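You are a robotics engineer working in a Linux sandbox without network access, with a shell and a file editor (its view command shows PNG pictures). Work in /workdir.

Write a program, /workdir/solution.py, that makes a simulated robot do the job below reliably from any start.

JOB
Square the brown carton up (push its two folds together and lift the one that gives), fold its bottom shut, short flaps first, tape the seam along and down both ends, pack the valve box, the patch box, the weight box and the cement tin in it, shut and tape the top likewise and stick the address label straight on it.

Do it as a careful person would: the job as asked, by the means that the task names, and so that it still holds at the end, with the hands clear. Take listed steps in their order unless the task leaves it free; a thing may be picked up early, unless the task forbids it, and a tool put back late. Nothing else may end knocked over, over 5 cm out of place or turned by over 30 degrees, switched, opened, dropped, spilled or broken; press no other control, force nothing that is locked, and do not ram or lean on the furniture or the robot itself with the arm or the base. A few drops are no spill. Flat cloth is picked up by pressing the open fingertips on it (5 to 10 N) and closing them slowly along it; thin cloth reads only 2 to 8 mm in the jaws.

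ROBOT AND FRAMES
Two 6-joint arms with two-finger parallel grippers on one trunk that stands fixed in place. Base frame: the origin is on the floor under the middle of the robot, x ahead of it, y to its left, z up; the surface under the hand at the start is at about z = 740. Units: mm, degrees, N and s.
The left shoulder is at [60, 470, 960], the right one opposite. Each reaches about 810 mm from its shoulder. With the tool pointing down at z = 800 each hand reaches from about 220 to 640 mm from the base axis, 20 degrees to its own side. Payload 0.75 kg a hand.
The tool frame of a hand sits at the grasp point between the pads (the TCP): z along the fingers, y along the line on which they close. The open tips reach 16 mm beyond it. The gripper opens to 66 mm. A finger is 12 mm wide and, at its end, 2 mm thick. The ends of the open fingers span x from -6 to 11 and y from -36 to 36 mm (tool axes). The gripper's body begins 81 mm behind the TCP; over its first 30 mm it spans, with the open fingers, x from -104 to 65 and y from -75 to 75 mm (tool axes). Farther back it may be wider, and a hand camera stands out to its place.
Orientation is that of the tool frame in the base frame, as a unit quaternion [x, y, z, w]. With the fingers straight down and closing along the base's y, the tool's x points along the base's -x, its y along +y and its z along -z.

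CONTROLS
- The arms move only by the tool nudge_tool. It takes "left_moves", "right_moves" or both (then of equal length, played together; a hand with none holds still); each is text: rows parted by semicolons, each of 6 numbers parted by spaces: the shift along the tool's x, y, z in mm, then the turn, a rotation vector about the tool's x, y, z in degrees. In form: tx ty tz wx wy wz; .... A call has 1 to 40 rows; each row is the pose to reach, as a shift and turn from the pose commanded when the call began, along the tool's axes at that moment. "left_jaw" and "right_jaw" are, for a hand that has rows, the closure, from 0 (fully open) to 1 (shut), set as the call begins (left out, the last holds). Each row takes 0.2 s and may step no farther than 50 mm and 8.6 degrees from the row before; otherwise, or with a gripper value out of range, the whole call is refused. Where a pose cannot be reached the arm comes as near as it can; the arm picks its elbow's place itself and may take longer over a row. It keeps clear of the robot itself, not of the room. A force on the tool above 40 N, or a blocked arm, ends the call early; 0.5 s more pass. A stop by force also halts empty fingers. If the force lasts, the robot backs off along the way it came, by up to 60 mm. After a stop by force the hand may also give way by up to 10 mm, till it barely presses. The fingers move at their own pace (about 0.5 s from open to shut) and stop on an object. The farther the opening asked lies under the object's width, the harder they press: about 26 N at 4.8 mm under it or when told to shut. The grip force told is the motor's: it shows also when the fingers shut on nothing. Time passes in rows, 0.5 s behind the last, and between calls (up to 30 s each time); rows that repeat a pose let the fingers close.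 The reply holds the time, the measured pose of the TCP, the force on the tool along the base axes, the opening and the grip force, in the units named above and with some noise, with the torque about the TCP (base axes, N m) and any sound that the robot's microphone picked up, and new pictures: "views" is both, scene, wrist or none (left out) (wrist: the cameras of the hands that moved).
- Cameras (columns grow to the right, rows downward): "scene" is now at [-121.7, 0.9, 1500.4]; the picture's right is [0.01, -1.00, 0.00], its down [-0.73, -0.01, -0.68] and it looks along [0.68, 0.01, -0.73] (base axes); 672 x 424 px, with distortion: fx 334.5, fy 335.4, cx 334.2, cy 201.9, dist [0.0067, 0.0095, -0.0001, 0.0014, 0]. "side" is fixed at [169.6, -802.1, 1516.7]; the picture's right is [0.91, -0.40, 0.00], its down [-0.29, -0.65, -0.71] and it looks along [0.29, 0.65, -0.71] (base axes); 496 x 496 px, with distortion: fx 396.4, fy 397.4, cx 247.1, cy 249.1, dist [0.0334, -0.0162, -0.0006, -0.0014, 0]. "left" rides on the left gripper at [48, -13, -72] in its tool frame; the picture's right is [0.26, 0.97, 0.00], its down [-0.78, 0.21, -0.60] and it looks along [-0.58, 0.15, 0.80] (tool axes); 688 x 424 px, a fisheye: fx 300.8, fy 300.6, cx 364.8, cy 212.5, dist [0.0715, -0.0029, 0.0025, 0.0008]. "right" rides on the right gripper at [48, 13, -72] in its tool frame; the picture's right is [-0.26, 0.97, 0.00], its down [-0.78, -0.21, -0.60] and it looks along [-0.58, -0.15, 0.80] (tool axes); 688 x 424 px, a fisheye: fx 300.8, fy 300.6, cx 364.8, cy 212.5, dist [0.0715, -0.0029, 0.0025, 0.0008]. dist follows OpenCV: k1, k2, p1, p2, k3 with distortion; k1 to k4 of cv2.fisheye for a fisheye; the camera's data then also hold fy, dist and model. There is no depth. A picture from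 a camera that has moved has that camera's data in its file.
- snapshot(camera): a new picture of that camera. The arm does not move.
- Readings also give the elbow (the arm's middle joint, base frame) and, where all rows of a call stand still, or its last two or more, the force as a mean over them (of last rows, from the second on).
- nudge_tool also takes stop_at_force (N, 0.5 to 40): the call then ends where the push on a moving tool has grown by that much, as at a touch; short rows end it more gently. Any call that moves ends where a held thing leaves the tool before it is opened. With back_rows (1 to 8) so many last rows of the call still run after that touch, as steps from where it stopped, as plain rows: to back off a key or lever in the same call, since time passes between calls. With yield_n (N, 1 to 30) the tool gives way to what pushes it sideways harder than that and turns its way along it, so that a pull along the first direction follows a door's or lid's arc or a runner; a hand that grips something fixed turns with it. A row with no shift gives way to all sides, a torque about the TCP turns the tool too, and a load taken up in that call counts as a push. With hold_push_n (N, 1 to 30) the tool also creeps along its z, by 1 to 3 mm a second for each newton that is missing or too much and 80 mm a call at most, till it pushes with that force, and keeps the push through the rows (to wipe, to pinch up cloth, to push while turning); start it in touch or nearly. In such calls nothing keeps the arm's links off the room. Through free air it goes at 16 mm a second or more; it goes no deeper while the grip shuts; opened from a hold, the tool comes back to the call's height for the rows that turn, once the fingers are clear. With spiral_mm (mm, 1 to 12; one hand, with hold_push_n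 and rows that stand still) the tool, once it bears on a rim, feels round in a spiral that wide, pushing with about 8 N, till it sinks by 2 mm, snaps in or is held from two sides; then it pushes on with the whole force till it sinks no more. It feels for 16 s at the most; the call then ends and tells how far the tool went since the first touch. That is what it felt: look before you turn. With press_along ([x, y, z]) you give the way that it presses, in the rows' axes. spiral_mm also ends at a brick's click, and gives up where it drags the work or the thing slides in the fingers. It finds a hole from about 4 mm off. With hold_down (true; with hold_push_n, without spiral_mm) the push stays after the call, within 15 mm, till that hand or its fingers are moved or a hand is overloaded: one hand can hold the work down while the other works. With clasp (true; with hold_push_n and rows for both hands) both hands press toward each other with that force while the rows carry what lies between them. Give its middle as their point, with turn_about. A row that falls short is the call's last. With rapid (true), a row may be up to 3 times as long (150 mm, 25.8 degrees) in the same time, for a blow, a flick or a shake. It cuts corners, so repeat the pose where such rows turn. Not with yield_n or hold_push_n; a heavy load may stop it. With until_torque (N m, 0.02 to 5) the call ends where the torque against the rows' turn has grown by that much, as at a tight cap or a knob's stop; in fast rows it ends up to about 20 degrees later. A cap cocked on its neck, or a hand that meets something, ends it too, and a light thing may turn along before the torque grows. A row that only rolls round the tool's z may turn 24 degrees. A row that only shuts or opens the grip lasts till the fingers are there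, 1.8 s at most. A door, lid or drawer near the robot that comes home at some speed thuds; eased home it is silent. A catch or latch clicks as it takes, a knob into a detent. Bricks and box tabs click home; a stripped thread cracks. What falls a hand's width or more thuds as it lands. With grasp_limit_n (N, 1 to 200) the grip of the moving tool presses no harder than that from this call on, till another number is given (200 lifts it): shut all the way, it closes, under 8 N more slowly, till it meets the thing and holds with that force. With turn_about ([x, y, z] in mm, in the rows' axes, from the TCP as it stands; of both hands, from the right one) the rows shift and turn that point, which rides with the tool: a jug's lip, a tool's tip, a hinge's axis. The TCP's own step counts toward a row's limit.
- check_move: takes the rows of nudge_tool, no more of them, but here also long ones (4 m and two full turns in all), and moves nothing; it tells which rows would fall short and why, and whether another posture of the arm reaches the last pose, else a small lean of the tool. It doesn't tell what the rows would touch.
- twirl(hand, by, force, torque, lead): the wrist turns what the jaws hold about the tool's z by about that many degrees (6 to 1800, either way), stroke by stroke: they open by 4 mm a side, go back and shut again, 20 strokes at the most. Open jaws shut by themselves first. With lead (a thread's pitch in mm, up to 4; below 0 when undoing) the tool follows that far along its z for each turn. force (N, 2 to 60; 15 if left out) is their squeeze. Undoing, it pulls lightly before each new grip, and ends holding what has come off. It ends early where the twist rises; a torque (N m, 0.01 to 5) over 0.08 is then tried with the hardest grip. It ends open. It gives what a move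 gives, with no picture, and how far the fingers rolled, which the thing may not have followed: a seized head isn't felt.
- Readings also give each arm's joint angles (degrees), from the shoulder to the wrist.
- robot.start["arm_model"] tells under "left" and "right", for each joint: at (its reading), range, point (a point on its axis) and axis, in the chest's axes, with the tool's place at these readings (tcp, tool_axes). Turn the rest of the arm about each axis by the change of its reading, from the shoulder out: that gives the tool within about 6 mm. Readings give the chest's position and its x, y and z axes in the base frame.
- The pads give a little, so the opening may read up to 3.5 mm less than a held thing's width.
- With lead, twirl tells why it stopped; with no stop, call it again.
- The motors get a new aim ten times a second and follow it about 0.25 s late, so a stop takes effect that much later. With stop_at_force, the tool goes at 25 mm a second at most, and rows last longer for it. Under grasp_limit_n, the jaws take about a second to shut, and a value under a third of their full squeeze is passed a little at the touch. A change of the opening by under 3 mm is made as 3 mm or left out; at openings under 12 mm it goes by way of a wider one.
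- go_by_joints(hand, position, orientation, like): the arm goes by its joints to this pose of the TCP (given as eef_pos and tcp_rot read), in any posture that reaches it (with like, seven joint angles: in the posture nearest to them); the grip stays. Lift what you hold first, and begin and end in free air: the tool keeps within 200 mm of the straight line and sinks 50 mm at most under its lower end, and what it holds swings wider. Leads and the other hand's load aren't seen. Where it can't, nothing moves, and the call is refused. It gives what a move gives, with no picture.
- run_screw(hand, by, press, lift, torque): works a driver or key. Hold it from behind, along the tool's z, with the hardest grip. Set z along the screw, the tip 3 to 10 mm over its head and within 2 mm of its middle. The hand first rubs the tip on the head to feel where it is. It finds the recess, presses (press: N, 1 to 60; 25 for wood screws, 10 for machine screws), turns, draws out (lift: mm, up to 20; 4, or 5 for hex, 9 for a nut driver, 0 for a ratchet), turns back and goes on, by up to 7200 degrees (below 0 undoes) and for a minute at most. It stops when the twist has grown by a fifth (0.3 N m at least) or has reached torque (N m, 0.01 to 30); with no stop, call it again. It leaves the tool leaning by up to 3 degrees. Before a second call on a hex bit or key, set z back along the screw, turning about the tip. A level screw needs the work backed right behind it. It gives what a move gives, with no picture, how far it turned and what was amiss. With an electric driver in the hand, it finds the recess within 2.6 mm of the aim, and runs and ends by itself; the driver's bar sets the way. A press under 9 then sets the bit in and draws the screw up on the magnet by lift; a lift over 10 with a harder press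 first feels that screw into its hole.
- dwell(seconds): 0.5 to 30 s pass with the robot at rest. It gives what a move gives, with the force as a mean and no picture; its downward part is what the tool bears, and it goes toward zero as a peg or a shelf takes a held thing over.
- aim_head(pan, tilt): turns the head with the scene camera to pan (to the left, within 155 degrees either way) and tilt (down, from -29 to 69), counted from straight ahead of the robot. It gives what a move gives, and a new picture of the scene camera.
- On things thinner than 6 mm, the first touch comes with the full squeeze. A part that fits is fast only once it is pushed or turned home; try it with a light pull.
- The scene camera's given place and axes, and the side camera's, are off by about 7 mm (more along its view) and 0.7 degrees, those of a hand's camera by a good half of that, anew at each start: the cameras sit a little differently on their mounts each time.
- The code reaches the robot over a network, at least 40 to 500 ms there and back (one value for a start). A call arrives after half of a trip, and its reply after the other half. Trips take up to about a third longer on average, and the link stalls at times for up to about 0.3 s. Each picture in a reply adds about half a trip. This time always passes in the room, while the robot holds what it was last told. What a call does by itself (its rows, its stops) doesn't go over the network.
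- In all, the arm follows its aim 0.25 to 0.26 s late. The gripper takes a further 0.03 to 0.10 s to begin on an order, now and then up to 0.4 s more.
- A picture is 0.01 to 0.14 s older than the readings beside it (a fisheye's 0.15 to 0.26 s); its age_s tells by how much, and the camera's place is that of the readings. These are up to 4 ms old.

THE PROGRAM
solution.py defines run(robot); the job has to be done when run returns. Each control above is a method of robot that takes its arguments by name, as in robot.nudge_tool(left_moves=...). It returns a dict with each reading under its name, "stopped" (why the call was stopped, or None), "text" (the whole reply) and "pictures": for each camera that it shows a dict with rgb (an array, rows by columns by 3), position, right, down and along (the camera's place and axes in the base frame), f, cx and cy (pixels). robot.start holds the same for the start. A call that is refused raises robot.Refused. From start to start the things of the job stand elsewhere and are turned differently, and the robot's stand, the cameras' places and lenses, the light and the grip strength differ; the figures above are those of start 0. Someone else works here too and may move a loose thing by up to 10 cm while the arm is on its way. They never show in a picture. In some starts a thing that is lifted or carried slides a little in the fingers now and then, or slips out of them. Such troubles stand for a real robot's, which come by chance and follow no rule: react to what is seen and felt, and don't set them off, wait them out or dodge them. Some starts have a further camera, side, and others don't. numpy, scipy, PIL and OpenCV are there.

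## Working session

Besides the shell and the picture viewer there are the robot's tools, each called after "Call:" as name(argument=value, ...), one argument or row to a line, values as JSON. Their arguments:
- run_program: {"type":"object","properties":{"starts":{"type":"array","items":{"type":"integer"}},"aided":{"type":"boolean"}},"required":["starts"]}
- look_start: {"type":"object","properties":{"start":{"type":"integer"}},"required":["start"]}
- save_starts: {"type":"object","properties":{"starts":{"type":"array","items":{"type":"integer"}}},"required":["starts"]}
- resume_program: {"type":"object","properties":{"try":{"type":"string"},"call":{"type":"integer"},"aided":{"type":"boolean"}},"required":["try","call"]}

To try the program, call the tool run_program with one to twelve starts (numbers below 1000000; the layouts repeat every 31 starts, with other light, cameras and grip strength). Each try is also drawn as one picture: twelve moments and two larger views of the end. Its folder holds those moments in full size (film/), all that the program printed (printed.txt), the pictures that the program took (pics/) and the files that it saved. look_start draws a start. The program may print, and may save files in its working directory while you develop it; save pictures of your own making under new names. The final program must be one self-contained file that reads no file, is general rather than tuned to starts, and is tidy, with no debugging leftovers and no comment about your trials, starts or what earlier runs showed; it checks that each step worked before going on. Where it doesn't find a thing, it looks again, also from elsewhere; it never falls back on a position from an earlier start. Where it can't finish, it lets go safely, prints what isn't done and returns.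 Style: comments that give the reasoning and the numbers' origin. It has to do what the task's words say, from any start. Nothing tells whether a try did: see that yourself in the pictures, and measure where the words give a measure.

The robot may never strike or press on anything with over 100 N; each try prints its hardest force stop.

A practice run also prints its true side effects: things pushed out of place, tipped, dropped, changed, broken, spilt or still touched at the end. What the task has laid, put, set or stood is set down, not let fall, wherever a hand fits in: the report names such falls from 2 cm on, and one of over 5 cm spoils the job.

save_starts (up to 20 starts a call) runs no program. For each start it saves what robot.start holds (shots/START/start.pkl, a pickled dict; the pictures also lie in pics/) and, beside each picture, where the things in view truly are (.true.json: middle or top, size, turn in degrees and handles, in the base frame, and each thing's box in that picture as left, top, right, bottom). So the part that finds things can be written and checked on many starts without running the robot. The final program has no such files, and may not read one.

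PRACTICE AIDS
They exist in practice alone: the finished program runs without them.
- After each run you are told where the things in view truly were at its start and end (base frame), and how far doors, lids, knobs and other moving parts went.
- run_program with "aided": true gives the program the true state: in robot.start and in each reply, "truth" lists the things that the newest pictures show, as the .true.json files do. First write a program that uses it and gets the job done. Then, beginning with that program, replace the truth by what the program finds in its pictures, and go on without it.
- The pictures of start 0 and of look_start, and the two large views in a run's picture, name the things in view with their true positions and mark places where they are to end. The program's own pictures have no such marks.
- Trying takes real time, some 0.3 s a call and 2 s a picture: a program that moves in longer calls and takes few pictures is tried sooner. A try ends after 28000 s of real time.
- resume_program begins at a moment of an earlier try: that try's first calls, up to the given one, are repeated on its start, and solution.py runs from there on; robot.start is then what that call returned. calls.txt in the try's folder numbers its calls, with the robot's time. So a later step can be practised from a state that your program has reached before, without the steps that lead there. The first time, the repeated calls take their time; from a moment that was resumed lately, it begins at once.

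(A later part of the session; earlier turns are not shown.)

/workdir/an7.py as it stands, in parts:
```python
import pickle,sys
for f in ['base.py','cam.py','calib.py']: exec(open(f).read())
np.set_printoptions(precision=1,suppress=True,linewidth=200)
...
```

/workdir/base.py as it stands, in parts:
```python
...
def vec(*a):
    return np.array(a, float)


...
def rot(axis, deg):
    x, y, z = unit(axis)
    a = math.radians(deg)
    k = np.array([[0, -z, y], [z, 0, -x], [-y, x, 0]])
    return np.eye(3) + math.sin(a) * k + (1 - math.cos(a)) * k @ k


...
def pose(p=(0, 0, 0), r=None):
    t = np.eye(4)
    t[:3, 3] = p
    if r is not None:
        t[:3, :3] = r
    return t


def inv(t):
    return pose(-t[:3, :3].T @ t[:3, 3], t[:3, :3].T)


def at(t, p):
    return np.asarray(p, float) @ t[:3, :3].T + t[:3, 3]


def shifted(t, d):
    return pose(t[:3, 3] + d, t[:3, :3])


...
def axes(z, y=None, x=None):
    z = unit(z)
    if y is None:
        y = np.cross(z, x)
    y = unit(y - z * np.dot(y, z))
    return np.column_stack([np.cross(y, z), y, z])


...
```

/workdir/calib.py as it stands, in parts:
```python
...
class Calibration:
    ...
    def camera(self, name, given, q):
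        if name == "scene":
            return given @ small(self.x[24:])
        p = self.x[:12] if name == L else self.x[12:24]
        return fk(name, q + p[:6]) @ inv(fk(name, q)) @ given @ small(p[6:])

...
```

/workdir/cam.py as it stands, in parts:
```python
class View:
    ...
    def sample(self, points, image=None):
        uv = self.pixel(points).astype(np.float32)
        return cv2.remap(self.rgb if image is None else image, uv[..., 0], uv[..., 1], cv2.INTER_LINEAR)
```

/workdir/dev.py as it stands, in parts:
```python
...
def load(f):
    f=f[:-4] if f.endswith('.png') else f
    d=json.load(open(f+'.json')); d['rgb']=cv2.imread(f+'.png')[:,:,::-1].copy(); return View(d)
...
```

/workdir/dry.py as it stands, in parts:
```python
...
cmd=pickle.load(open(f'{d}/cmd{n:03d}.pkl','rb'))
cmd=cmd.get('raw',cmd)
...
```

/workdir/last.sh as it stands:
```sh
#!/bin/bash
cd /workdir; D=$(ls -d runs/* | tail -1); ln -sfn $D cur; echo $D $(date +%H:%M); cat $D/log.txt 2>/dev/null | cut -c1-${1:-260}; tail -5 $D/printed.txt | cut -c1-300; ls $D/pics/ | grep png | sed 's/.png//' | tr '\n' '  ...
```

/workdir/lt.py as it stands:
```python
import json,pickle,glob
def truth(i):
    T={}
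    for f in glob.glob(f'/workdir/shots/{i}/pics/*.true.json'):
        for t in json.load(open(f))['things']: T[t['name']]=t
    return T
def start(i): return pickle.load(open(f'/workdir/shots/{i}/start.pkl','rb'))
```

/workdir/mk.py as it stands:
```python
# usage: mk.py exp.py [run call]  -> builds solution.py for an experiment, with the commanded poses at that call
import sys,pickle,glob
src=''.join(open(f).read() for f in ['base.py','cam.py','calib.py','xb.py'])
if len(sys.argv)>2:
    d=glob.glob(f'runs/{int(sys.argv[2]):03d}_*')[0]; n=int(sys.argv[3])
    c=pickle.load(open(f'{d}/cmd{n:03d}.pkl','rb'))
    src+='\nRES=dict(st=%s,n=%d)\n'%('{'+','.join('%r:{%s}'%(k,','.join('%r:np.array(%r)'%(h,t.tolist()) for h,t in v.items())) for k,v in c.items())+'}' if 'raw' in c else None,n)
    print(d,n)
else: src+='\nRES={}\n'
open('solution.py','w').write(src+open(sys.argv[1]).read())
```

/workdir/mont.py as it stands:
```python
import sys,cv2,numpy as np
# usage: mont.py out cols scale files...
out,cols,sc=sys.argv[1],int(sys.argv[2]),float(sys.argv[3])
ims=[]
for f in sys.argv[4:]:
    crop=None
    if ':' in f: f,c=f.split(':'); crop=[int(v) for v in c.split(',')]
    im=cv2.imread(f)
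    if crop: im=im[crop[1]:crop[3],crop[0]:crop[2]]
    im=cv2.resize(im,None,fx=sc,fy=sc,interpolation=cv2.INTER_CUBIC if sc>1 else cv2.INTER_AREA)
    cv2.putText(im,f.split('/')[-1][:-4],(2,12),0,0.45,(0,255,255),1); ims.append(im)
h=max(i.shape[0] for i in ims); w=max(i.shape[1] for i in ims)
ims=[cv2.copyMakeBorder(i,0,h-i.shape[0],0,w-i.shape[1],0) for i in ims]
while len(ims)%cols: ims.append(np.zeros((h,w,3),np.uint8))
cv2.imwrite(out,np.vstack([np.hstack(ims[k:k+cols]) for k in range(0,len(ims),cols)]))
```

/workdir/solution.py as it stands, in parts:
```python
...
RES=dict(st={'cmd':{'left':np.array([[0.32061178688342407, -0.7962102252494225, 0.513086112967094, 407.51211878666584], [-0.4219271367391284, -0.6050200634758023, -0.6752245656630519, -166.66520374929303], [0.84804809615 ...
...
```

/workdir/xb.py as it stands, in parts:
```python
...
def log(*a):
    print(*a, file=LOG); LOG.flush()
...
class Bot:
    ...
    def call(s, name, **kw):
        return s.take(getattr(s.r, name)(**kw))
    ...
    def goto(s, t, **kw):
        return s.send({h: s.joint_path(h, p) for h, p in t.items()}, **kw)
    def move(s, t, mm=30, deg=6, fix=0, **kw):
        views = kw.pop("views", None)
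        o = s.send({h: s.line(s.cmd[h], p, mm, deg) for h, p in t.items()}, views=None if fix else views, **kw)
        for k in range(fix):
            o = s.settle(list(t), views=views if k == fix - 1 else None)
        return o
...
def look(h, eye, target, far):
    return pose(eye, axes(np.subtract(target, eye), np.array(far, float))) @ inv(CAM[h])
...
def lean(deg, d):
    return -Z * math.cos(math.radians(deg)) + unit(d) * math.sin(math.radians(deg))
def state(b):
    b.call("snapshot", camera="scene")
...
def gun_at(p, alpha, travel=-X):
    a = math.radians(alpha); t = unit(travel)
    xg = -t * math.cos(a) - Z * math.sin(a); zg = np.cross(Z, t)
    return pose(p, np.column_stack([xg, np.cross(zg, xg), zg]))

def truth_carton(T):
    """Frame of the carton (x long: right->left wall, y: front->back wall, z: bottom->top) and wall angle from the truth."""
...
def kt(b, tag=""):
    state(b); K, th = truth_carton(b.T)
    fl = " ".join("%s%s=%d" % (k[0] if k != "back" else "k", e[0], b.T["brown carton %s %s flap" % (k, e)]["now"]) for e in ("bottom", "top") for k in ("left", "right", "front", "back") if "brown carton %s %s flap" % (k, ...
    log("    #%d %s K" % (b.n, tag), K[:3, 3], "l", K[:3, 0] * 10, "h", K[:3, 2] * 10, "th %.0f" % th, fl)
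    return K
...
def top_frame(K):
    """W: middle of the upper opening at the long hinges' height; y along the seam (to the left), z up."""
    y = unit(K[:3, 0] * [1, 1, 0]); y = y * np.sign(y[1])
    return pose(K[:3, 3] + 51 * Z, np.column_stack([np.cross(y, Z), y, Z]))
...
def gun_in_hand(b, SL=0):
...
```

```bash
cd /workdir && ./last.sh 170 300
```

```text
runs/063_start8 21:57
    #218  K [ 425.2 -190.   876.1] l [-6.  8.  0.] h [ -0.  -0. -10.] th 89 lb=90 rb=90 fb=90 kb=90 ft=0
   gun phi 45.7 slip 0.4 tcp in gun [-199.1   30.7  -14.2] tilt 90
#220 top roller [  1.1 -61.2  14.6] 21.8 true [ -7.6 -62.6  12.9] K [ 424.9 -190.   876.1] off [-5.9  0.   0. ]
   gun phi 45.6 slip 0.6 tcp in gun [-200.   30.  -14.] tilt 90
#222 left up roller [  1.3 -59.9  15.4] 21.8 true [ -7.5 -62.4  12.9] K [ 424.9 -190.2  876.1] off [-5.9  0.   0. ]
#226 side l at [ 443.8 -100.4  949.4] err [ 3.8 -7.4 46.6] [-4.8 -1.8  0.7] F [17.6, -17.2, 24.1] w 0.0 17.5
   gun phi 45.6 slip 0.7 tcp in gun [-200.    30.4  -14.6] tilt 90
#227 side roller [  0.4 -58.8  15.5] 21.8 true [ -8.9 -61.1  12.8] K [ 424.8 -190.3  876.2] off [-5.9  0.   0. ]
  #228 ['heard: rip']
  #229 ['heard: rip']
  #230 ['heard: rip']
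   gun phi 44.9 slip 6.8 tcp in gun [-197.8   32.5  -14.7] tilt 87
#231 top roller [-2.9 52.2  4.7] 23.4 true [-14.3  32.9  13.9] K [ 424.8 -190.3  876.2] off [-2.3  0.   0. ]
  #233 ['heard: snap']
   gun phi 45.0 slip 6.7 tcp in gun [-198.3   31.9  -14.8] tilt 86
#234 end roller [ -1.3 116.6  -0.1] 23.4 true [-12.2  99.7  13.7] K [ 424.8 -190.3  876.2] off [-1.  0.  0.]
   gun phi 45.3 slip -4.5 tcp in gun [-199.5   29.7  -16.3] tilt 89
#236 off roller [ -4.  159.5  -5. ] 22.8 true [-15.7 169.8 -16.5] K [ 424.8 -190.3  876.2] off [2.2 0.  0. ]
   gun phi 45.6 slip -4.6 tcp in gun [-199.7   30.3  -15.8] tilt 89
#238 down roller [ -2.6 152.4 -34.2] 22.8 true [-12.7 161.6 -47.8] K [ 424.8 -190.3  876.2] off [4.4 0.  0. ]
   gun phi 45.1 slip -4.7 tcp in gun [-200.4   30.2  -15.2] tilt 89
#240 press roller [  1.5 128.7 -38.2] 22.8 true [ -9.6 137.5 -52.2] K [ 424.8 -190.3  876.2] off [3.2 0.  0. ]
   gun phi 45.1 slip -7.3 tcp in gun [-199.8   29.5  -16.3] tilt 91
#242 press roller [ -0.1 120.8 -39.5] 23.4 true [-12.3 136.2 -59.1] K [ 424.8 -190.3  876.2] off [3.2 0.  0. ]
   gun phi 40.0 slip -9.7 tcp in gun [-200.2   31.3  -15.5] tilt 93
#244 press roller [ -0.1 114.1 -40.3] 24.4 true [-27.9 139.3 -65.9] K [ 424.8 -190.3  876.2] off [3.3 0.  0. ]
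   gun phi 41.1 slip -7.4 tcp in gun [-200.    30.9  -15.9] tilt 90
#247 off roller [ -0.7 142.9 -57.1] 23.4 true [-25.8 164.8 -73. ] K [ 424.8 -190.3  876.2] off [3.3 0.  0. ]
   gun phi 41.8 slip -6.7 tcp in gun [-200.6   30.3  -16. ] tilt 87
#249 tilt roller [ -1.7 143.9 -60.7] 23.1 true [-24.7 166.2 -69.1] K [ 424.8 -190.3  876.2] off [3.3 0.  0. ]
   gun phi 46.0 slip -5.4 tcp in gun [-199.6   29.7  -18.1] tilt 90
#251 away roller [ -3.1 192.9 -47.8] 22.4 true [-13.8 209.5 -55.7] K [ 424.8 -190.3  876.2] off [3.3 0.  0. ]
270_scene 271_scene 273_scene 275_scene 280_scene 284_scene 287_scene 289_scene 291_scene 293_scene 295_scene 297_scene 298_left 300_scene 302_scene 304_scene 305_side 
```

```bash
cd /workdir && cat exp20.py; cat runs/049_start8/log.txt | cut -c1-200; python3 mont.py v/a.png 2 1.0 cur/pics/298_left.png cur/pics/305_side.png cur/pics/287_scene.png cur/pics/284_scene.png
```

```text
def run(robot):
    b = Bot(robot, **RES)
    W = top_frame(kt(b)); H = gun_in_hand(b); b.call("snapshot", camera="right")
    P = lambda s, z, beta: W @ gun_at((0, s, z), beta, Y) @ H
    def rep(tag, pic=False):
        g = inv(W) @ b.pose[R] @ inv(H)
        log("#%d %s roller" % (b.n, tag), g[:3, 3], "beta %.0f" % math.degrees(math.atan2(-g[2, 0], -g[1, 0])), "F", W[:3, :3].T @ b.o["right_ft_force"], b.o["right_grip_width"])
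        if pic:
            kt(b); H2 = gun_in_hand(b); log("      true roller", (inv(W) @ b.pose[R] @ inv(H2))[:3, 3]); b.call("snapshot", camera="side")
    hold = lambda y, z: W @ tipat((0, y, z), lean(58, -Y), -Y)
    b.move({L: hold(85, 50)}, mm=10); b.move({L: hold(15, 50)}); b.move({L: hold(15, -20)}, mm=8); b.rep("hold", [L])
    b.move({R: P(-160, -50, 95)}); b.move({R: P(-124, -50, 95)}, mm=4); rep("in")
    for z in (-30, -10, 5, 18):
        b.move({R: P(-124, z, 95)}, mm=6); rep("up")
    rep("", True)
    b.send({R: [P(-116, 18, 95), P(-108, 14, 95), P(-100, 8, 95), P(-92, 2, 95), P(-84, 2, 95)]}); rep("corner", True)
    b.move({R: P(-60, 2, 92)}, mm=8); rep("top", True)
    b.move({L: hold(30, 60)}, mm=15); kt(b); b.move({L: hold(330, 120)}); b.call("snapshot", camera="side")
    W = top_frame(kt(b)); H = gun_in_hand(b)
    b.move({R: P(20, -3, 65)}, mm=8, deg=2); rep("top", True)
    b.move({R: P(100, -3, 40)}, mm=8, deg=2); rep("top", True)
    #197  K [ 424.8 -189.4  876.2] l [-6.1  8.   0. ] h [ -0.   0. -10.] th 89 lb=89 rb=89 fb=90 kb=90 lt=0 ft=0
   gun phi 48.9 slip 0.1 tcp in gun [-197.6   30.2  -13.3] tilt 90
#201 hold l at [ 410.6 -169.9  943.3] err [ 3.1 -3.2 27.7] [-2.7 -1.6 -0.3] F [2.2, -8.7, 13.5] w 65.7 0.1
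#203 in roller [  -2.1 -135.   -51.4] beta 93 F [ 13.7 -11.4   0.3] 21.8
#204 up roller [  -3.4 -132.2  -32.9] beta 94 F [  2.3  -4.8 -12.1] 22.1
#205 up roller [  -3.  -131.9  -14.9] beta 94 F [  1.1  -3.5 -13.2] 22.1
#206 up roller [  -2.3 -129.     4.1] beta 94 F [ -7.4   2.8 -11. ] 22.1
#207 up roller [  -1.7 -122.2   15.9] beta 95 F [-14.    6.7 -12.7] 21.8
#207  roller [  -1.7 -122.2   15.9] beta 95 F [-14.    6.7 -12.7] 21.8
    #208  K [ 425.2 -190.   876.1] l [-6.  8.  0.] h [ -0.  -0. -10.] th 89 lb=90 rb=90 fb=90 kb=90 ft=0
   gun phi 48.7 slip 0.7 tcp in gun [-196.9   29.9  -13.1] tilt 89
      true roller [  -2.2 -122.6   16.7]
  #210 ['heard: rip']
#210 corner roller [  2.4 -83.4  10.3] beta 95 F [11.7 -7.4  9.3] 21.8
    #211  K [ 425.2 -190.   876.1] l [-6.  8.  0.] h [ -0.  -0. -10.] th 89 lb=90 rb=90 fb=90 kb=90 ft=0
   gun phi 47.5 slip -0.7 tcp in gun [-195.4   29.2  -13.3] tilt 90
      true roller [ -2.4 -84.5  12.6]
  #213 ['heard: rip']
#213 top roller [  3.1 -59.5  11.2] beta 92 F [12.1 -5.3  9.4] 21.8
    #214  K [ 425.2 -190.   876.1] l [-6.  8.  0.] h [ -0.  -0. -10.] th 89 lb=90 rb=90 fb=90 kb=90 ft=0
   gun phi 47.4 slip -0.5 tcp in gun [-196.7   28.8  -13.7] tilt 90
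      true roller [ -2.5 -60.9  12.2]
    #217  K [ 425.3 -190.   876.1] l [-6.  8.  0.] h [ -0.   0. -10.] th 89 lb=90 rb=90 fb=90 kb=90 lt=0
    #220  K [ 425.3 -190.   876.1] l [-6.  8.  0.] h [ -0.   0. -10.] th 89 lb=90 rb=90 fb=90 kb=90 lt=0
   gun phi 48.3 slip -0.6 tcp in gun [-196.    28.8  -13.5] tilt 90
  #221 ['heard: rip, rip']
#221 top roller [3.5 9.8 7.4] beta 63 F [-8.  -7.2 -0.2] 23.1
    #222  K [ 425.3 -190.   876.1] l [-6.  8.  0.] h [ -0.   0. -10.] th 89 lb=90 rb=90 fb=90 kb=90 lt=0
   gun phi 45.4 slip 6.1 tcp in gun [-196.4   36.7  -13.7] tilt 89
      true roller [-6.8 16.9  4.2]
  #224 ['heard: rip, rip, rip']
#224 top roller [-0.7 96.9  1.7] beta 39 F [-10.6 -14.   -2.6] 23.4
    #225  K [ 425.2 -190.   876.2] l [-6.  8.  0.] h [  0.   0. -10.] th 89 lb=90 rb=90 fb=90 kb=90 lt=0 kt=0
   gun phi 45.5 slip 6.3 tcp in gun [-196.1   37.3  -13.9] tilt 89
      true roller [-10.8 102.8  -4.3]
```

View /workdir/v/a.png

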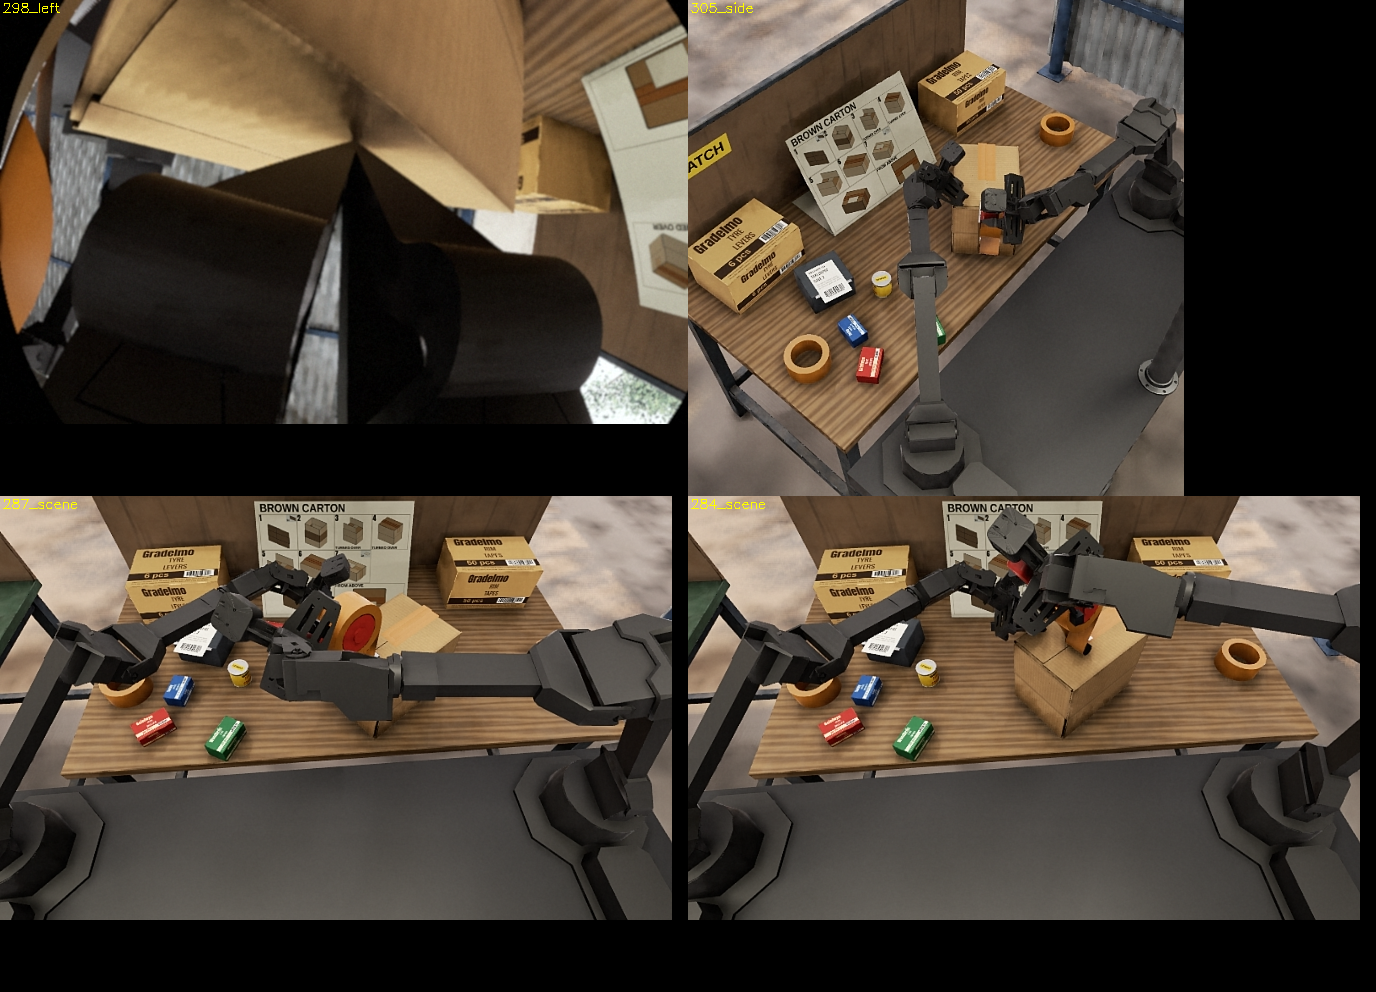

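```bash
cd /workdir && cat > exp26.py <<'EOF'
def run(robot):
    b = Bot(robot, **RES)
    W = top_frame(kt(b)); H = pose((-199, 30, -14.3), axes(lean(45.6, X), -Y))
    off = np.zeros(3)
    P = lambda s, z, beta: W @ gun_at(vec(0, s, z) + off, beta, Y) @ H
    def rep(tag):
        g = inv(W) @ b.pose[R] @ inv(H)
        state(b); K, _ = truth_carton(b.T); H2 = gun_in_hand(b, -1)
        log("#%d %s roller" % (b.n, tag), g[:3, 3], b.o["right_grip_width"], "true", (inv(top_frame(K)) @ b.pose[R] @ inv(H2))[:3, 3], "K", K[:3, 3], "off", off)
    def go(s, z, beta, **kw):
        b.move({R: P(s, z, beta)}, **kw)
        off[0] += 0.5 * (0 - (inv(W) @ b.pose[R] @ inv(H))[0, 3])
    off[0] = -8
    for s, beta in ((-20, 75), (20, 68), (60, 60)):
        go(s, -2, beta, mm=10, deg=2)
    rep("top")
    go(95, -4, 52, mm=8, deg=2); rep("top"); go(130, -6, 40, mm=8, deg=2); rep("end")
    go(138, 15, 30, mm=6, deg=2); rep("off")
    go(132, 14, 20, mm=6, deg=2); rep("down")
    go(105, 14, 20, mm=4); rep("press")
    go(105, -12, 20, mm=4); rep("press")
    b.move({R: P(130, -15, 40)}, mm=6, deg=3); rep("off")
    b.move({R: P(130, -20, 58)}, mm=6, deg=3); rep("tilt")
    b.move({R: P(180, -20, 58)}, mm=6, deg=3); rep("away")
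    b.call("snapshot", camera="side")
EOF
python3 mk.py exp26.py 63 227 && python3 dry.py 63 227; rm -f v/a.png
```

```text
runs/063_start8 227
dry ok
```

Call:
resume_program(
  try="063_start8",
  call=227,
  aided=true,
)

```text
start 8: the program ran to its end; ended at 380 s after 24 calls; force stops 0; side effects: depot carton back bottom is still touched; depot gun is still touched; picture: runs/064_start8/film.png
truly, at the start (base frame, mm): brown carton middle [393.0, -13.0, 742.0], turned -90.0 degrees; valve box middle [305.0, 192.0, 761.0], turned -29.0 degrees; brown carton inside top [349.0, -13.0, 828.0], turned -90.0 degrees; patch box middle [346.0, 364.0, 756.0], turned -57.0 degrees; weight box middle [446.0, 322.0, 757.0], turned -13.0 degrees; cement tin middle [467.0, 173.0, 766.0], turned -117.0 degrees; address label middle [568.0, 277.0, 815.0], turned -107.0 degrees; brown carton left wall middle [394.0, 22.0, 749.0], turned to 2.0 degrees (shut 90.0, open 0.0); brown carton left bottom flap middle [304.0, 23.0, 749.0], turned to 0.0 degrees (shut 90.0, open 0.0); brown carton front bottom flap middle [300.0, -12.0, 742.0], turned to 0.0 degrees (shut 90.0, open 0.0); brown carton left top flap middle [484.0, 21.0, 749.0], turned to 0.0 degrees (shut 90.0, open 0.0); brown carton front top flap middle [487.0, -14.0, 742.0], turned to 0.0 degrees (shut 90.0, open 0.0); brown carton back wall middle [392.0, -183.0, 752.0], turned to 178.0 degrees (shut 90.0, open 0.0); brown carton back bottom flap middle [298.0, -182.0, 752.0], turned to 0.0 degrees (shut 90.0, open 0.0); spare tape roll middle [470.0, 450.0, 764.0], turned -90.0 degrees; brown carton back top flap middle [486.0, -184.0, 752.0], turned to 0.0 degrees (shut 90.0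, open 0.0)
truly, at the end (base frame, mm): brown carton middle [355.0, -242.0, 876.0], turned -53.0 degrees; valve box middle [299.0, 193.0, 761.0], turned -28.0 degrees; brown carton inside top [424.0, -189.0, 921.0], turned -53.0 degrees; patch box middle [346.0, 364.0, 756.0], turned -57.0 degrees; weight box middle [446.0, 322.0, 757.0], turned -13.0 degrees; cement tin middle [482.0, 173.0, 766.0], turned -120.0 degrees; address label middle [568.0, 277.0, 815.0], turned -107.0 degrees; brown carton back bottom flap middle [460.0, -165.0, 927.0], turned to 90.3 degrees (shut 90.0, open 0.0); brown carton left bottom flap middle [377.0, -128.0, 923.0], turned to 90.0 degrees (shut 90.0, open 0.0); red tape gun middle [291.0, -17.0, 1042.0], turned -51.0 degrees; brown carton back wall middle [495.0, -139.0, 876.0], turned to 91.0 degrees (shut 90.0, open 0.0); brown carton left wall middle [351.0, -93.0, 876.0], turned to 89.0 degrees (shut 90.0, open 0.0); brown carton front bottom flap middle [389.0, -216.0, 927.0], turned to 90.2 degrees (shut 90.0, open 0.0); brown carton right bottom flap middle [473.0, -253.0, 923.0], turned to 90.0 degrees (shut 90.0, open 0.0); brown carton back top flap middle [494.0, -139.0, 783.0], turned to 0.5 degrees (shut 90.0, open 0.0); brown carton left top flap middle [351.0, -93.0, 787.0], turned to -0.1 degrees (shut 90.0, open 0.0)
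truly, parts that move: brown carton left wall turns from 90 (shut) to 0 (open) degrees: 2 at the start, 2 to 89 on the way, 89 at the end; brown carton left bottom flap turns from 90 (shut) to 0 (open) degrees: 0 at the start, 0 to 90 on the way, 90 at the end; brown carton front bottom flap turns from 90 (shut) to 0 (open) degrees: 0 at the start, 0 to 90.3 on the way, 90.2 at the end; brown carton left top flap turns from 90 (shut) to 0 (open) degrees: 0 at the start, -0.1 to 0 on the way, -0.1 at the end; brown carton front top flap turns from 90 (shut) to 0 (open) degrees: 0 at the start, 0 to 0.9 on the way, 0.9 at the end; brown carton back wall turns from 90 (shut) to 0 (open) degrees: 178 at the start, 91 to 178 on the way, 91 at the end; brown carton back bottom flap turns from 90 (shut) to 0 (open) degrees: 0 at the start, 0 to 90.3 on the way, 90.3 at the end; brown carton back top flap turns from 90 (shut) to 0 (open) degrees: 0 at the start, 0 to 0.7 on the way, 0.5 at the end
```

```bash
cd /workdir && ./last.sh 170 300
```

```text
runs/064_start8 22:01
    #228  K [ 424.8 -190.3  876.2] l [-6.  8.  0.] h [  0.   0. -10.] th 89 lb=90 rb=90 fb=90 kb=90 lt=0 kt=0
  #229 ['heard: rip']
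  #230 ['heard: rip']
  #231 ['heard: rip']
   gun phi 42.8 slip 6.8 tcp in gun [-197.5   33.   -14.4] tilt 87
#232 top roller [-4.3 53.7  3.3] 23.4 true [-14.   35.9  14. ] K [ 424.8 -190.3  876.2] off [-2.7  0.   0. ]
  #233 ['heard: snap, rip']
   gun phi 43.0 slip 7.5 tcp in gun [-198.6   31.9  -14.3] tilt 86
#234 top roller [-2.2 89.2  0.5] 23.4 true [-11.   69.6  14.9] K [ 424.8 -190.3  876.2] off [-1.6  0.   0. ]
  #235 ['heard: rip']
   gun phi 42.9 slip 6.9 tcp in gun [-197.5   32.1  -14. ] tilt 86
#236 end roller [ -3.5 126.   -2.8] 23.4 true [-12.2 112.2  14.1] K [ 424.8 -190.3  876.2] off [0.1 0.  0. ]
   gun phi 43.4 slip -2.0 tcp in gun [-199.2   29.9  -15.1] tilt 89
#238 off roller [ -4.8 142.1   5.3] 22.1 true [-13.2 147.2   0.3] K [ 424.8 -190.3  876.2] off [2.5 0.  0. ]
   gun phi 43.1 slip -2.3 tcp in gun [-198.4   30.7  -15. ] tilt 90
#240 down roller [ -2.  135.1   4.7] 22.1 true [-11.3 141.   -2.4] K [ 424.8 -190.3  876.2] off [3.5 0.  0. ]
  #241 ['heard: rip']
   gun phi 38.1 slip -9.0 tcp in gun [-198.9   31.7  -15.8] tilt 94
#242 press roller [  1.9 116.3  -2.5] 24.1 true [-24.2 138.8 -28.6] K [ 424.8 -190.3  876.2] off [2.5 0.  0. ]
   gun phi 37.1 slip -9.7 tcp in gun [-198.9   32.   -15.2] tilt 95
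#244 press roller [  0.4 114.4 -24.1] 24.4 true [-28.2 139.2 -52. ] K [ 424.8 -190.3  876.2] off [2.3 0.  0. ]
   gun phi 37.6 slip -8.8 tcp in gun [-199.1   30.1  -15.6] tilt 90
#246 off roller [ -3.1 132.3 -27.7] 23.8 true [-31.2 160.3 -43.1] K [ 424.8 -190.3  876.2] off [2.3 0.  0. ]
   gun phi 46.1 slip -5.7 tcp in gun [-199.6   29.9  -17.2] tilt 92
#248 tilt roller [ -1.7 133.6 -29.8] 22.8 true [ -2.7 152.  -37.4] K [ 424.8 -190.3  876.2] off [2.3 0.  0. ]
   gun phi 46.7 slip -5.5 tcp in gun [-198.9   29.6  -16.3] tilt 92
#250 away roller [ -3.3 184.9 -27.8] 22.8 true [ -1.5 202.8 -34.5] K [ 424.8 -190.3  876.2] off [2.3 0.  0. ]
282_scene 283_scene 287_scene 289_scene 291_scene 293_scene 295_scene 297_scene 299_scene 301_scene 303_scene 305_scene 306_side 
```

```bash
cd /workdir && cat > exp27.py <<'EOF'
def run(robot):
    b = Bot(robot, **RES)
    W = top_frame(kt(b))
    b.move({R: shifted(b.cmd[R], vec(0, 0, 110))}); b.move({R: shifted(b.cmd[R], vec(0, -300, 60))})
    b.move({L: shifted(b.cmd[L], 90 * Z)}, mm=15)
    b.goto({L: look(L, at(W, (30, 230, 130)), at(W, (0, 90, 0)), -Z)}, views="both", left_jaw=0)
    b.goto({L: look(L, at(W, (30, 60, 200)), at(W, (0, 0, 0)), -W[:3, 1])}, views="wrist")
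EOF
python3 mk.py exp27.py 64 250 && python3 dry.py 64 250; grep -h "heard" runs/05[0-6]*/log.txt | tr '\n' ' ' | cut -c1-900; for r in 051 054 056; do echo; echo $r; head -3 runs/${r}_start8/calls.txt | cut -c1-200; done
```

```text
runs/064_start8 250
[(530, 'b.goto({L: look(L, at(W, (30, 60, 200)), at(W, (0, 0, 0)), -W[:3, 1])}, views="wrist")')] AssertionError('no ik left [[  -0.3    0.9   -0.3  416. ]\n [   0.9    0.4    0.2 -148.9]\n [   0.3   -0.2   -0.9 1043.2]\n [   0.     0.     0.     1. ]]')
  #231 ['heard: rip']   #240 ['heard: snap']   #233 ['heard: rip']   #254 ['heard: snap']   #236 ['heard: rip']   #239 ['heard: rip']   #254 ['heard: snap']   #246 ['heard: snap'] 

051
1 1.5 s aim_head
2 5.2 s nudge_tool
3 6.6 s nudge_tool

054
1 1.5 s aim_head
2 5.2 s nudge_tool
3 6.6 s nudge_tool

056
1 1.5 s aim_head
2 5.2 s nudge_tool
3 6.6 s nudge_tool
```

```bash
cd /workdir && sed -i 's/at(W, (30, 60, 200)), at(W, (0, 0, 0)), -W\[:3, 1\])/at(W, (0, 150, 170)), at(W, (0, 20, 0)), -Z)/' exp27.py && python3 mk.py exp27.py 64 250 && python3 dry.py 64 250; for r in 051 052 053 054 055 056; do echo $r; grep -h -B1 -A2 "heard" runs/${r}_start8/log.txt | grep -v "gun phi" | cut -c1-130; done
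```

```text
runs/064_start8 250
dry ok
051
      true roller [-9.9 85.4 14.2]
  #231 ['heard: rip']
#231 end roller [ -0.3 132.2   0.5] beta 37 F [-10.6 -15.8  -3.5] 23.4
    #232  K [ 425.1 -190.1  876.3] l [-6.  8. -0.] h [ -0.  -0. -10.] th 89 lb=90 fb=90 kb=90 lt=0 ft=0 kt=0
--
      true roller [  0.5 157.  -61.4]
  #240 ['heard: snap']
#240 down roller [ -3.4 142.3 -94.4] beta 37 F [1.3 2.4 1.4] 22.4
    #241  K [ 426.1 -192.1  876.3] l [-6.  8. -0.] h [ -0.  -0. -10.] th 89 lb=90 fb=90 kb=90 lt=0 ft=0 kt=0
052
      true roller [-5.9 97.7 13.4]
  #233 ['heard: rip']
#233 end roller [  0.8 116.1   8.4] beta 37 F [-11.  -15.9  -2.8] 23.1
    #234  K [ 425.1 -190.1  876.3] l [-6.  8. -0.] h [ -0.  -0. -10.] th 89 lb=90 fb=90 kb=90 lt=0 ft=0 kt=0
--
STOP stopped in row 6 (right hand): the held thing left the tool; the commanded pose is now the measured one
  #254 ['heard: snap']
053
      true roller [ -7.  105.9  13.7]
  #236 ['heard: rip']
#236 over roller [  1.5 120.3  -4.9] beta 37 F [1.1 2.9 6.6] 22.8
    #237  K [ 425.1 -190.1  876.3] l [-6.  8. -0.] h [ -0.  -0. -10.] th 89 lb=90 fb=90 kb=90 lt=0 ft=0 kt=0
--
      true roller [ -4.6 103.2  14. ]
  #239 ['heard: rip']
#239 down roller [  2.4 116.4 -21.3] beta 35 F [1.4 3.2 9.4] 24.8
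    #240  K [ 425.1 -190.1  876.3] l [-6.  8. -0.] h [ -0.  -0. -10.] th 89 lb=90 fb=90 kb=90 lt=0 ft=0 kt=0
--
      true roller [-35.4 105.8  -1.2]
  #254 ['heard: snap']
#254 away roller [ -4.4 196.7  -9.1] beta 46 F [-14.9 -19.7 -10.7] 21.1
    #255  K [ 424.5 -190.7  876.3] l [-6.  8. -0.] h [ -0.  -0. -10.] th 89 lb=90 fb=90 kb=90 lt=0 ft=1 kt=0
054
      true roller [ -2.2 134.8 -65.3]
  #246 ['heard: snap']
#246 off roller [ -3.9 142.4 -77.8] beta 39 F [-10.7 -16.1  -4.5] 21.8
    #247  K [ 436.  -205.6  876.3] l [-6.1  7.9 -0. ] h [ -0.  -0. -10.] th 89 lb=90 fb=90 kb=90 lt=0 ft=0 kt=0
055
056
```

Call:
resume_program(
  try="064_start8",
  call=250,
  aided=true,
)

```text
start 8: the program ran to its end; ended at 396 s after 6 calls; force stops 0; side effects: depot gun is still touched; picture: runs/065_start8/film.png
truly, at the start (base frame, mm): brown carton middle [393.0, -13.0, 742.0], turned -90.0 degrees; valve box middle [305.0, 192.0, 761.0], turned -29.0 degrees; brown carton inside top [349.0, -13.0, 828.0], turned -90.0 degrees; patch box middle [346.0, 364.0, 756.0], turned -57.0 degrees; weight box middle [446.0, 322.0, 757.0], turned -13.0 degrees; cement tin middle [467.0, 173.0, 766.0], turned -117.0 degrees; address label middle [568.0, 277.0, 815.0], turned -107.0 degrees; brown carton left wall middle [394.0, 22.0, 749.0], turned to 2.0 degrees (shut 90.0, open 0.0); brown carton left bottom flap middle [304.0, 23.0, 749.0], turned to 0.0 degrees (shut 90.0, open 0.0); brown carton front bottom flap middle [300.0, -12.0, 742.0], turned to 0.0 degrees (shut 90.0, open 0.0); brown carton left top flap middle [484.0, 21.0, 749.0], turned to 0.0 degrees (shut 90.0, open 0.0); brown carton front top flap middle [487.0, -14.0, 742.0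], turned to 0.0 degrees (shut 90.0, open 0.0); brown carton back wall middle [392.0, -183.0, 752.0], turned to 178.0 degrees (shut 90.0, open 0.0); brown carton back bottom flap middle [298.0, -182.0, 752.0], turned to 0.0 degrees (shut 90.0, open 0.0); spare tape roll middle [470.0, 450.0, 764.0], turned -90.0 degrees; brown carton back top flap middle [486.0, -184.0, 752.0], turned to 0.0 degrees (shut 90.0, open 0.0)
truly, at the end (base frame, mm): brown carton middle [355.0, -242.0, 876.0], turned -53.0 degrees; valve box middle [299.0, 193.0, 761.0], turned -28.0 degrees; brown carton inside top [424.0, -189.0, 921.0], turned -53.0 degrees; patch box middle [346.0, 364.0, 756.0], turned -57.0 degrees; weight box middle [446.0, 322.0, 757.0], turned -13.0 degrees; cement tin middle [482.0, 173.0, 766.0], turned -120.0 degrees; address label middle [568.0, 277.0, 815.0], turned -107.0 degrees; red tape gun middle [293.0, -317.0, 1210.0], turned -51.0 degrees; brown carton left bottom flap middle [377.0, -128.0, 923.0], turned to 90.0 degrees (shut 90.0, open 0.0); brown carton front bottom flap middle [389.0, -216.0, 927.0], turned to 90.2 degrees (shut 90.0, open 0.0); brown carton back bottom flap middle [460.0, -165.0, 927.0], turned to 90.3 degrees (shut 90.0, open 0.0); brown carton left wall middle [351.0, -93.0, 876.0], turned to 89.0 degrees (shut 90.0, open 0.0); brown carton back wall middle [495.0, -139.0, 876.0], turned to 91.0 degrees (shut 90.0, open 0.0); brown carton left top flap middle [351.0, -93.0, 787.0], turned to -0.1 degrees (shut 90.0, open 0.0); brown carton front top flap middle [355.0, -241.0, 783.0], turned to 1.1 degrees (shut 90.0, open 0.0); brown carton back top flap middle [494.0, -139.0, 783.0], turned to 0.5 degrees (shut 90.0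, open 0.0)
truly, parts that move: brown carton left wall turns from 90 (shut) to 0 (open) degrees: 2 at the start, 2 to 89 on the way, 89 at the end; brown carton left bottom flap turns from 90 (shut) to 0 (open) degrees: 0 at the start, 0 to 90 on the way, 90 at the end; brown carton front bottom flap turns from 90 (shut) to 0 (open) degrees: 0 at the start, 0 to 90.3 on the way, 90.2 at the end; brown carton left top flap turns from 90 (shut) to 0 (open) degrees: 0 at the start, -0.1 to 0 on the way, -0.1 at the end; brown carton front top flap turns from 90 (shut) to 0 (open) degrees: 0 at the start, 0 to 1.1 on the way, 1.1 at the end; brown carton back wall turns from 90 (shut) to 0 (open) degrees: 178 at the start, 91 to 178 on the way, 91 at the end; brown carton back bottom flap turns from 90 (shut) to 0 (open) degrees: 0 at the start, 0 to 90.3 on the way, 90.3 at the end; brown carton back top flap turns from 90 (shut) to 0 (open) degrees: 0 at the start, 0 to 0.5 on the way, 0.5 at the end
```

```bash
cd /workdir && ./last.sh 170 300; python3 mont.py v/a.png 2 1.0 cur/pics/*.png
```

```text
runs/065_start8 22:04
    #251  K [ 424.8 -190.3  876.2] l [-6.  8.  0.] h [  0.   0. -10.] th 89 lb=90 rb=90 fb=90 kb=90 lt=0 kt=0
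  #252 ['heard: snap']
308_scene 309_scene 313_left 313_scene 314_left 
```

View /workdir/v/a.png

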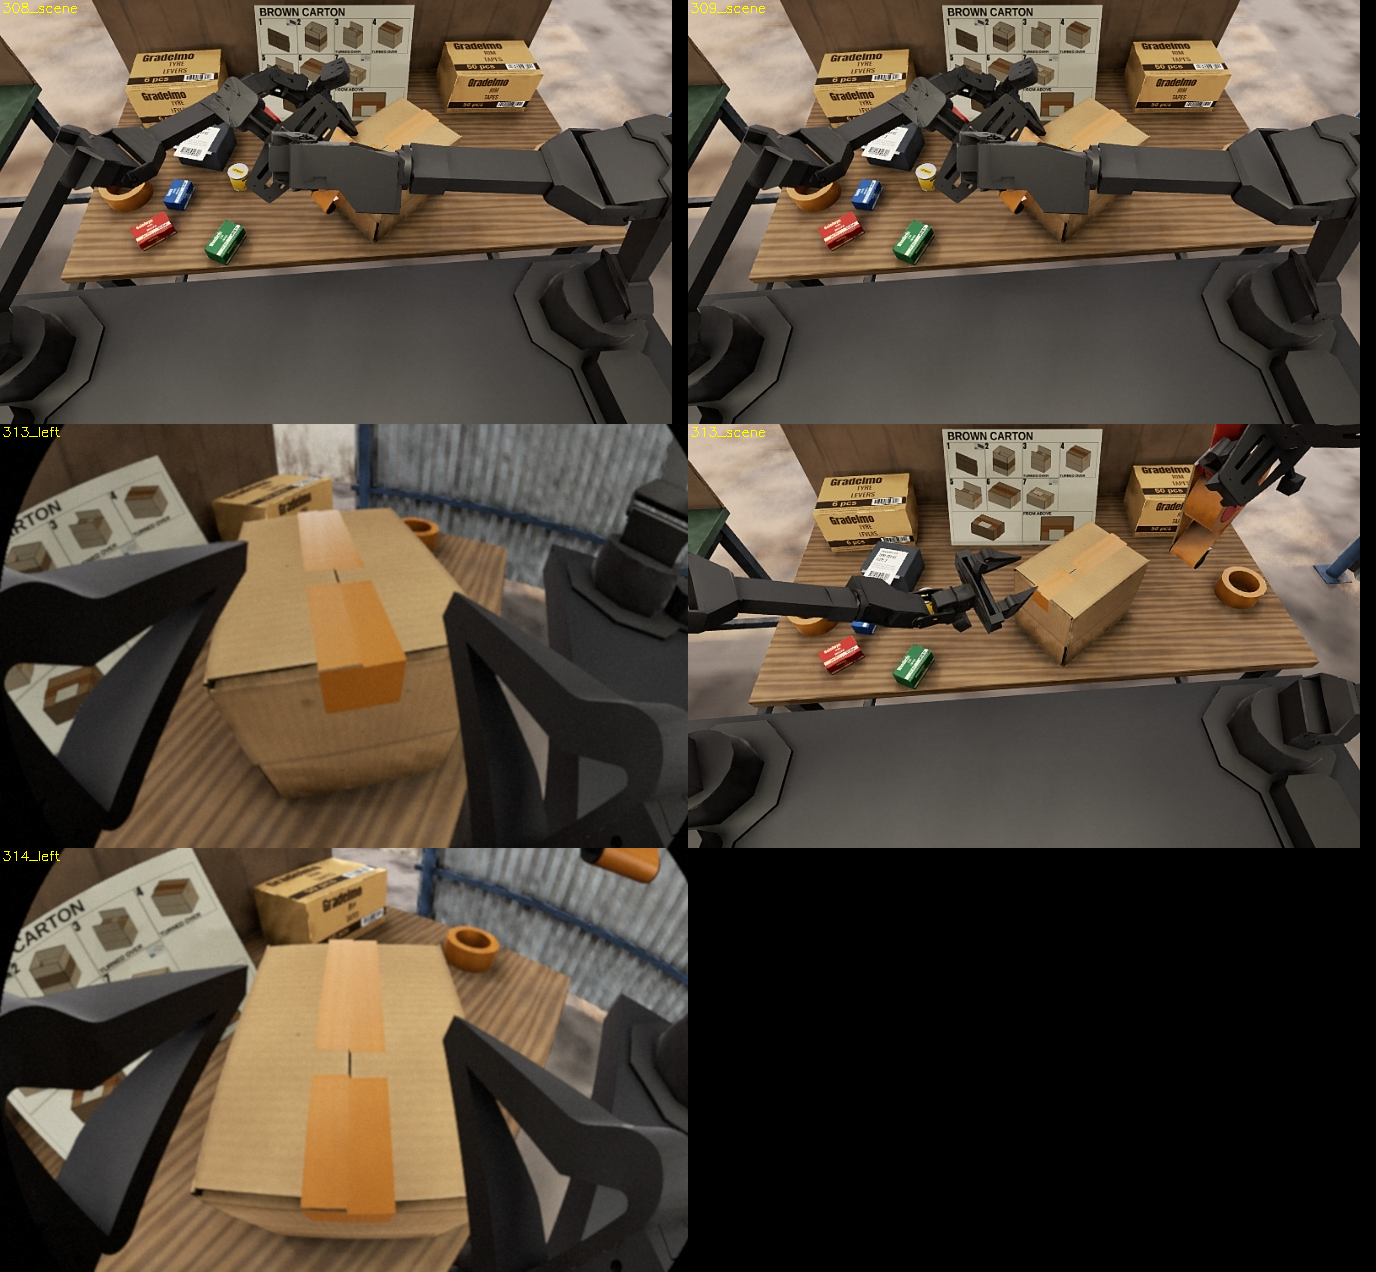

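```bash
cd /workdir && cat > an10.py <<'EOF'
exec(open('dev.py').read()); exec(open('calib.py').read())
CAL8 = [-0.2,-0.3,0.,0.1,0.3,6.1,5.2,2.5,6.9,-0.1,0.2,0.,-1.3,0.2,-1.1,4.1,1.5,-0.7,5.5,-0.5,3.3,-0.1,-0.5,-0.4,-0.7,-5.,1.3,0.5,0.4,-0.6]
c=Calibration(CAL8)
W=pose((424.8,-190.3,927.2),rot(Z,37))
ims=[]
for pic,n in (('314_left',256),('313_left',255)):
    v=load('cur/pics/'+pic); o,T=pickle.load(open('cur/obs%d.pkl'%n,'rb'))
    v.pose=c.camera(L,v.pose,np.delete(np.array(o['left_joint angles']),2))
    xs=np.arange(-100,100,0.25)
    if n==256:
        ys=np.arange(-140,140,0.25); P=np.stack(np.broadcast_arrays(xs[:,None],ys[None,:],2.0),-1)
    else:
        ys=np.arange(-20,100,0.25); P=np.stack(np.broadcast_arrays(xs[:,None],123.5,-ys[None,:]),-1)
    im=v.sample(at(W,P))[:,:,::-1].copy()
    for y in range(-120,121,20):
        k=int((y-ys[0])*4)
        if 0<=k<im.shape[1]: im[:150:3,k]=(255,255,0); im[600::3,k]=(255,255,0); cv2.putText(im,str(y),(k-10,160),0,0.4,(255,0,0))
    ims.append(im[100:700])
cv2.imwrite('v/a.png',np.hstack(ims))
EOF
python3 an10.py
```

```text
(no output)
```

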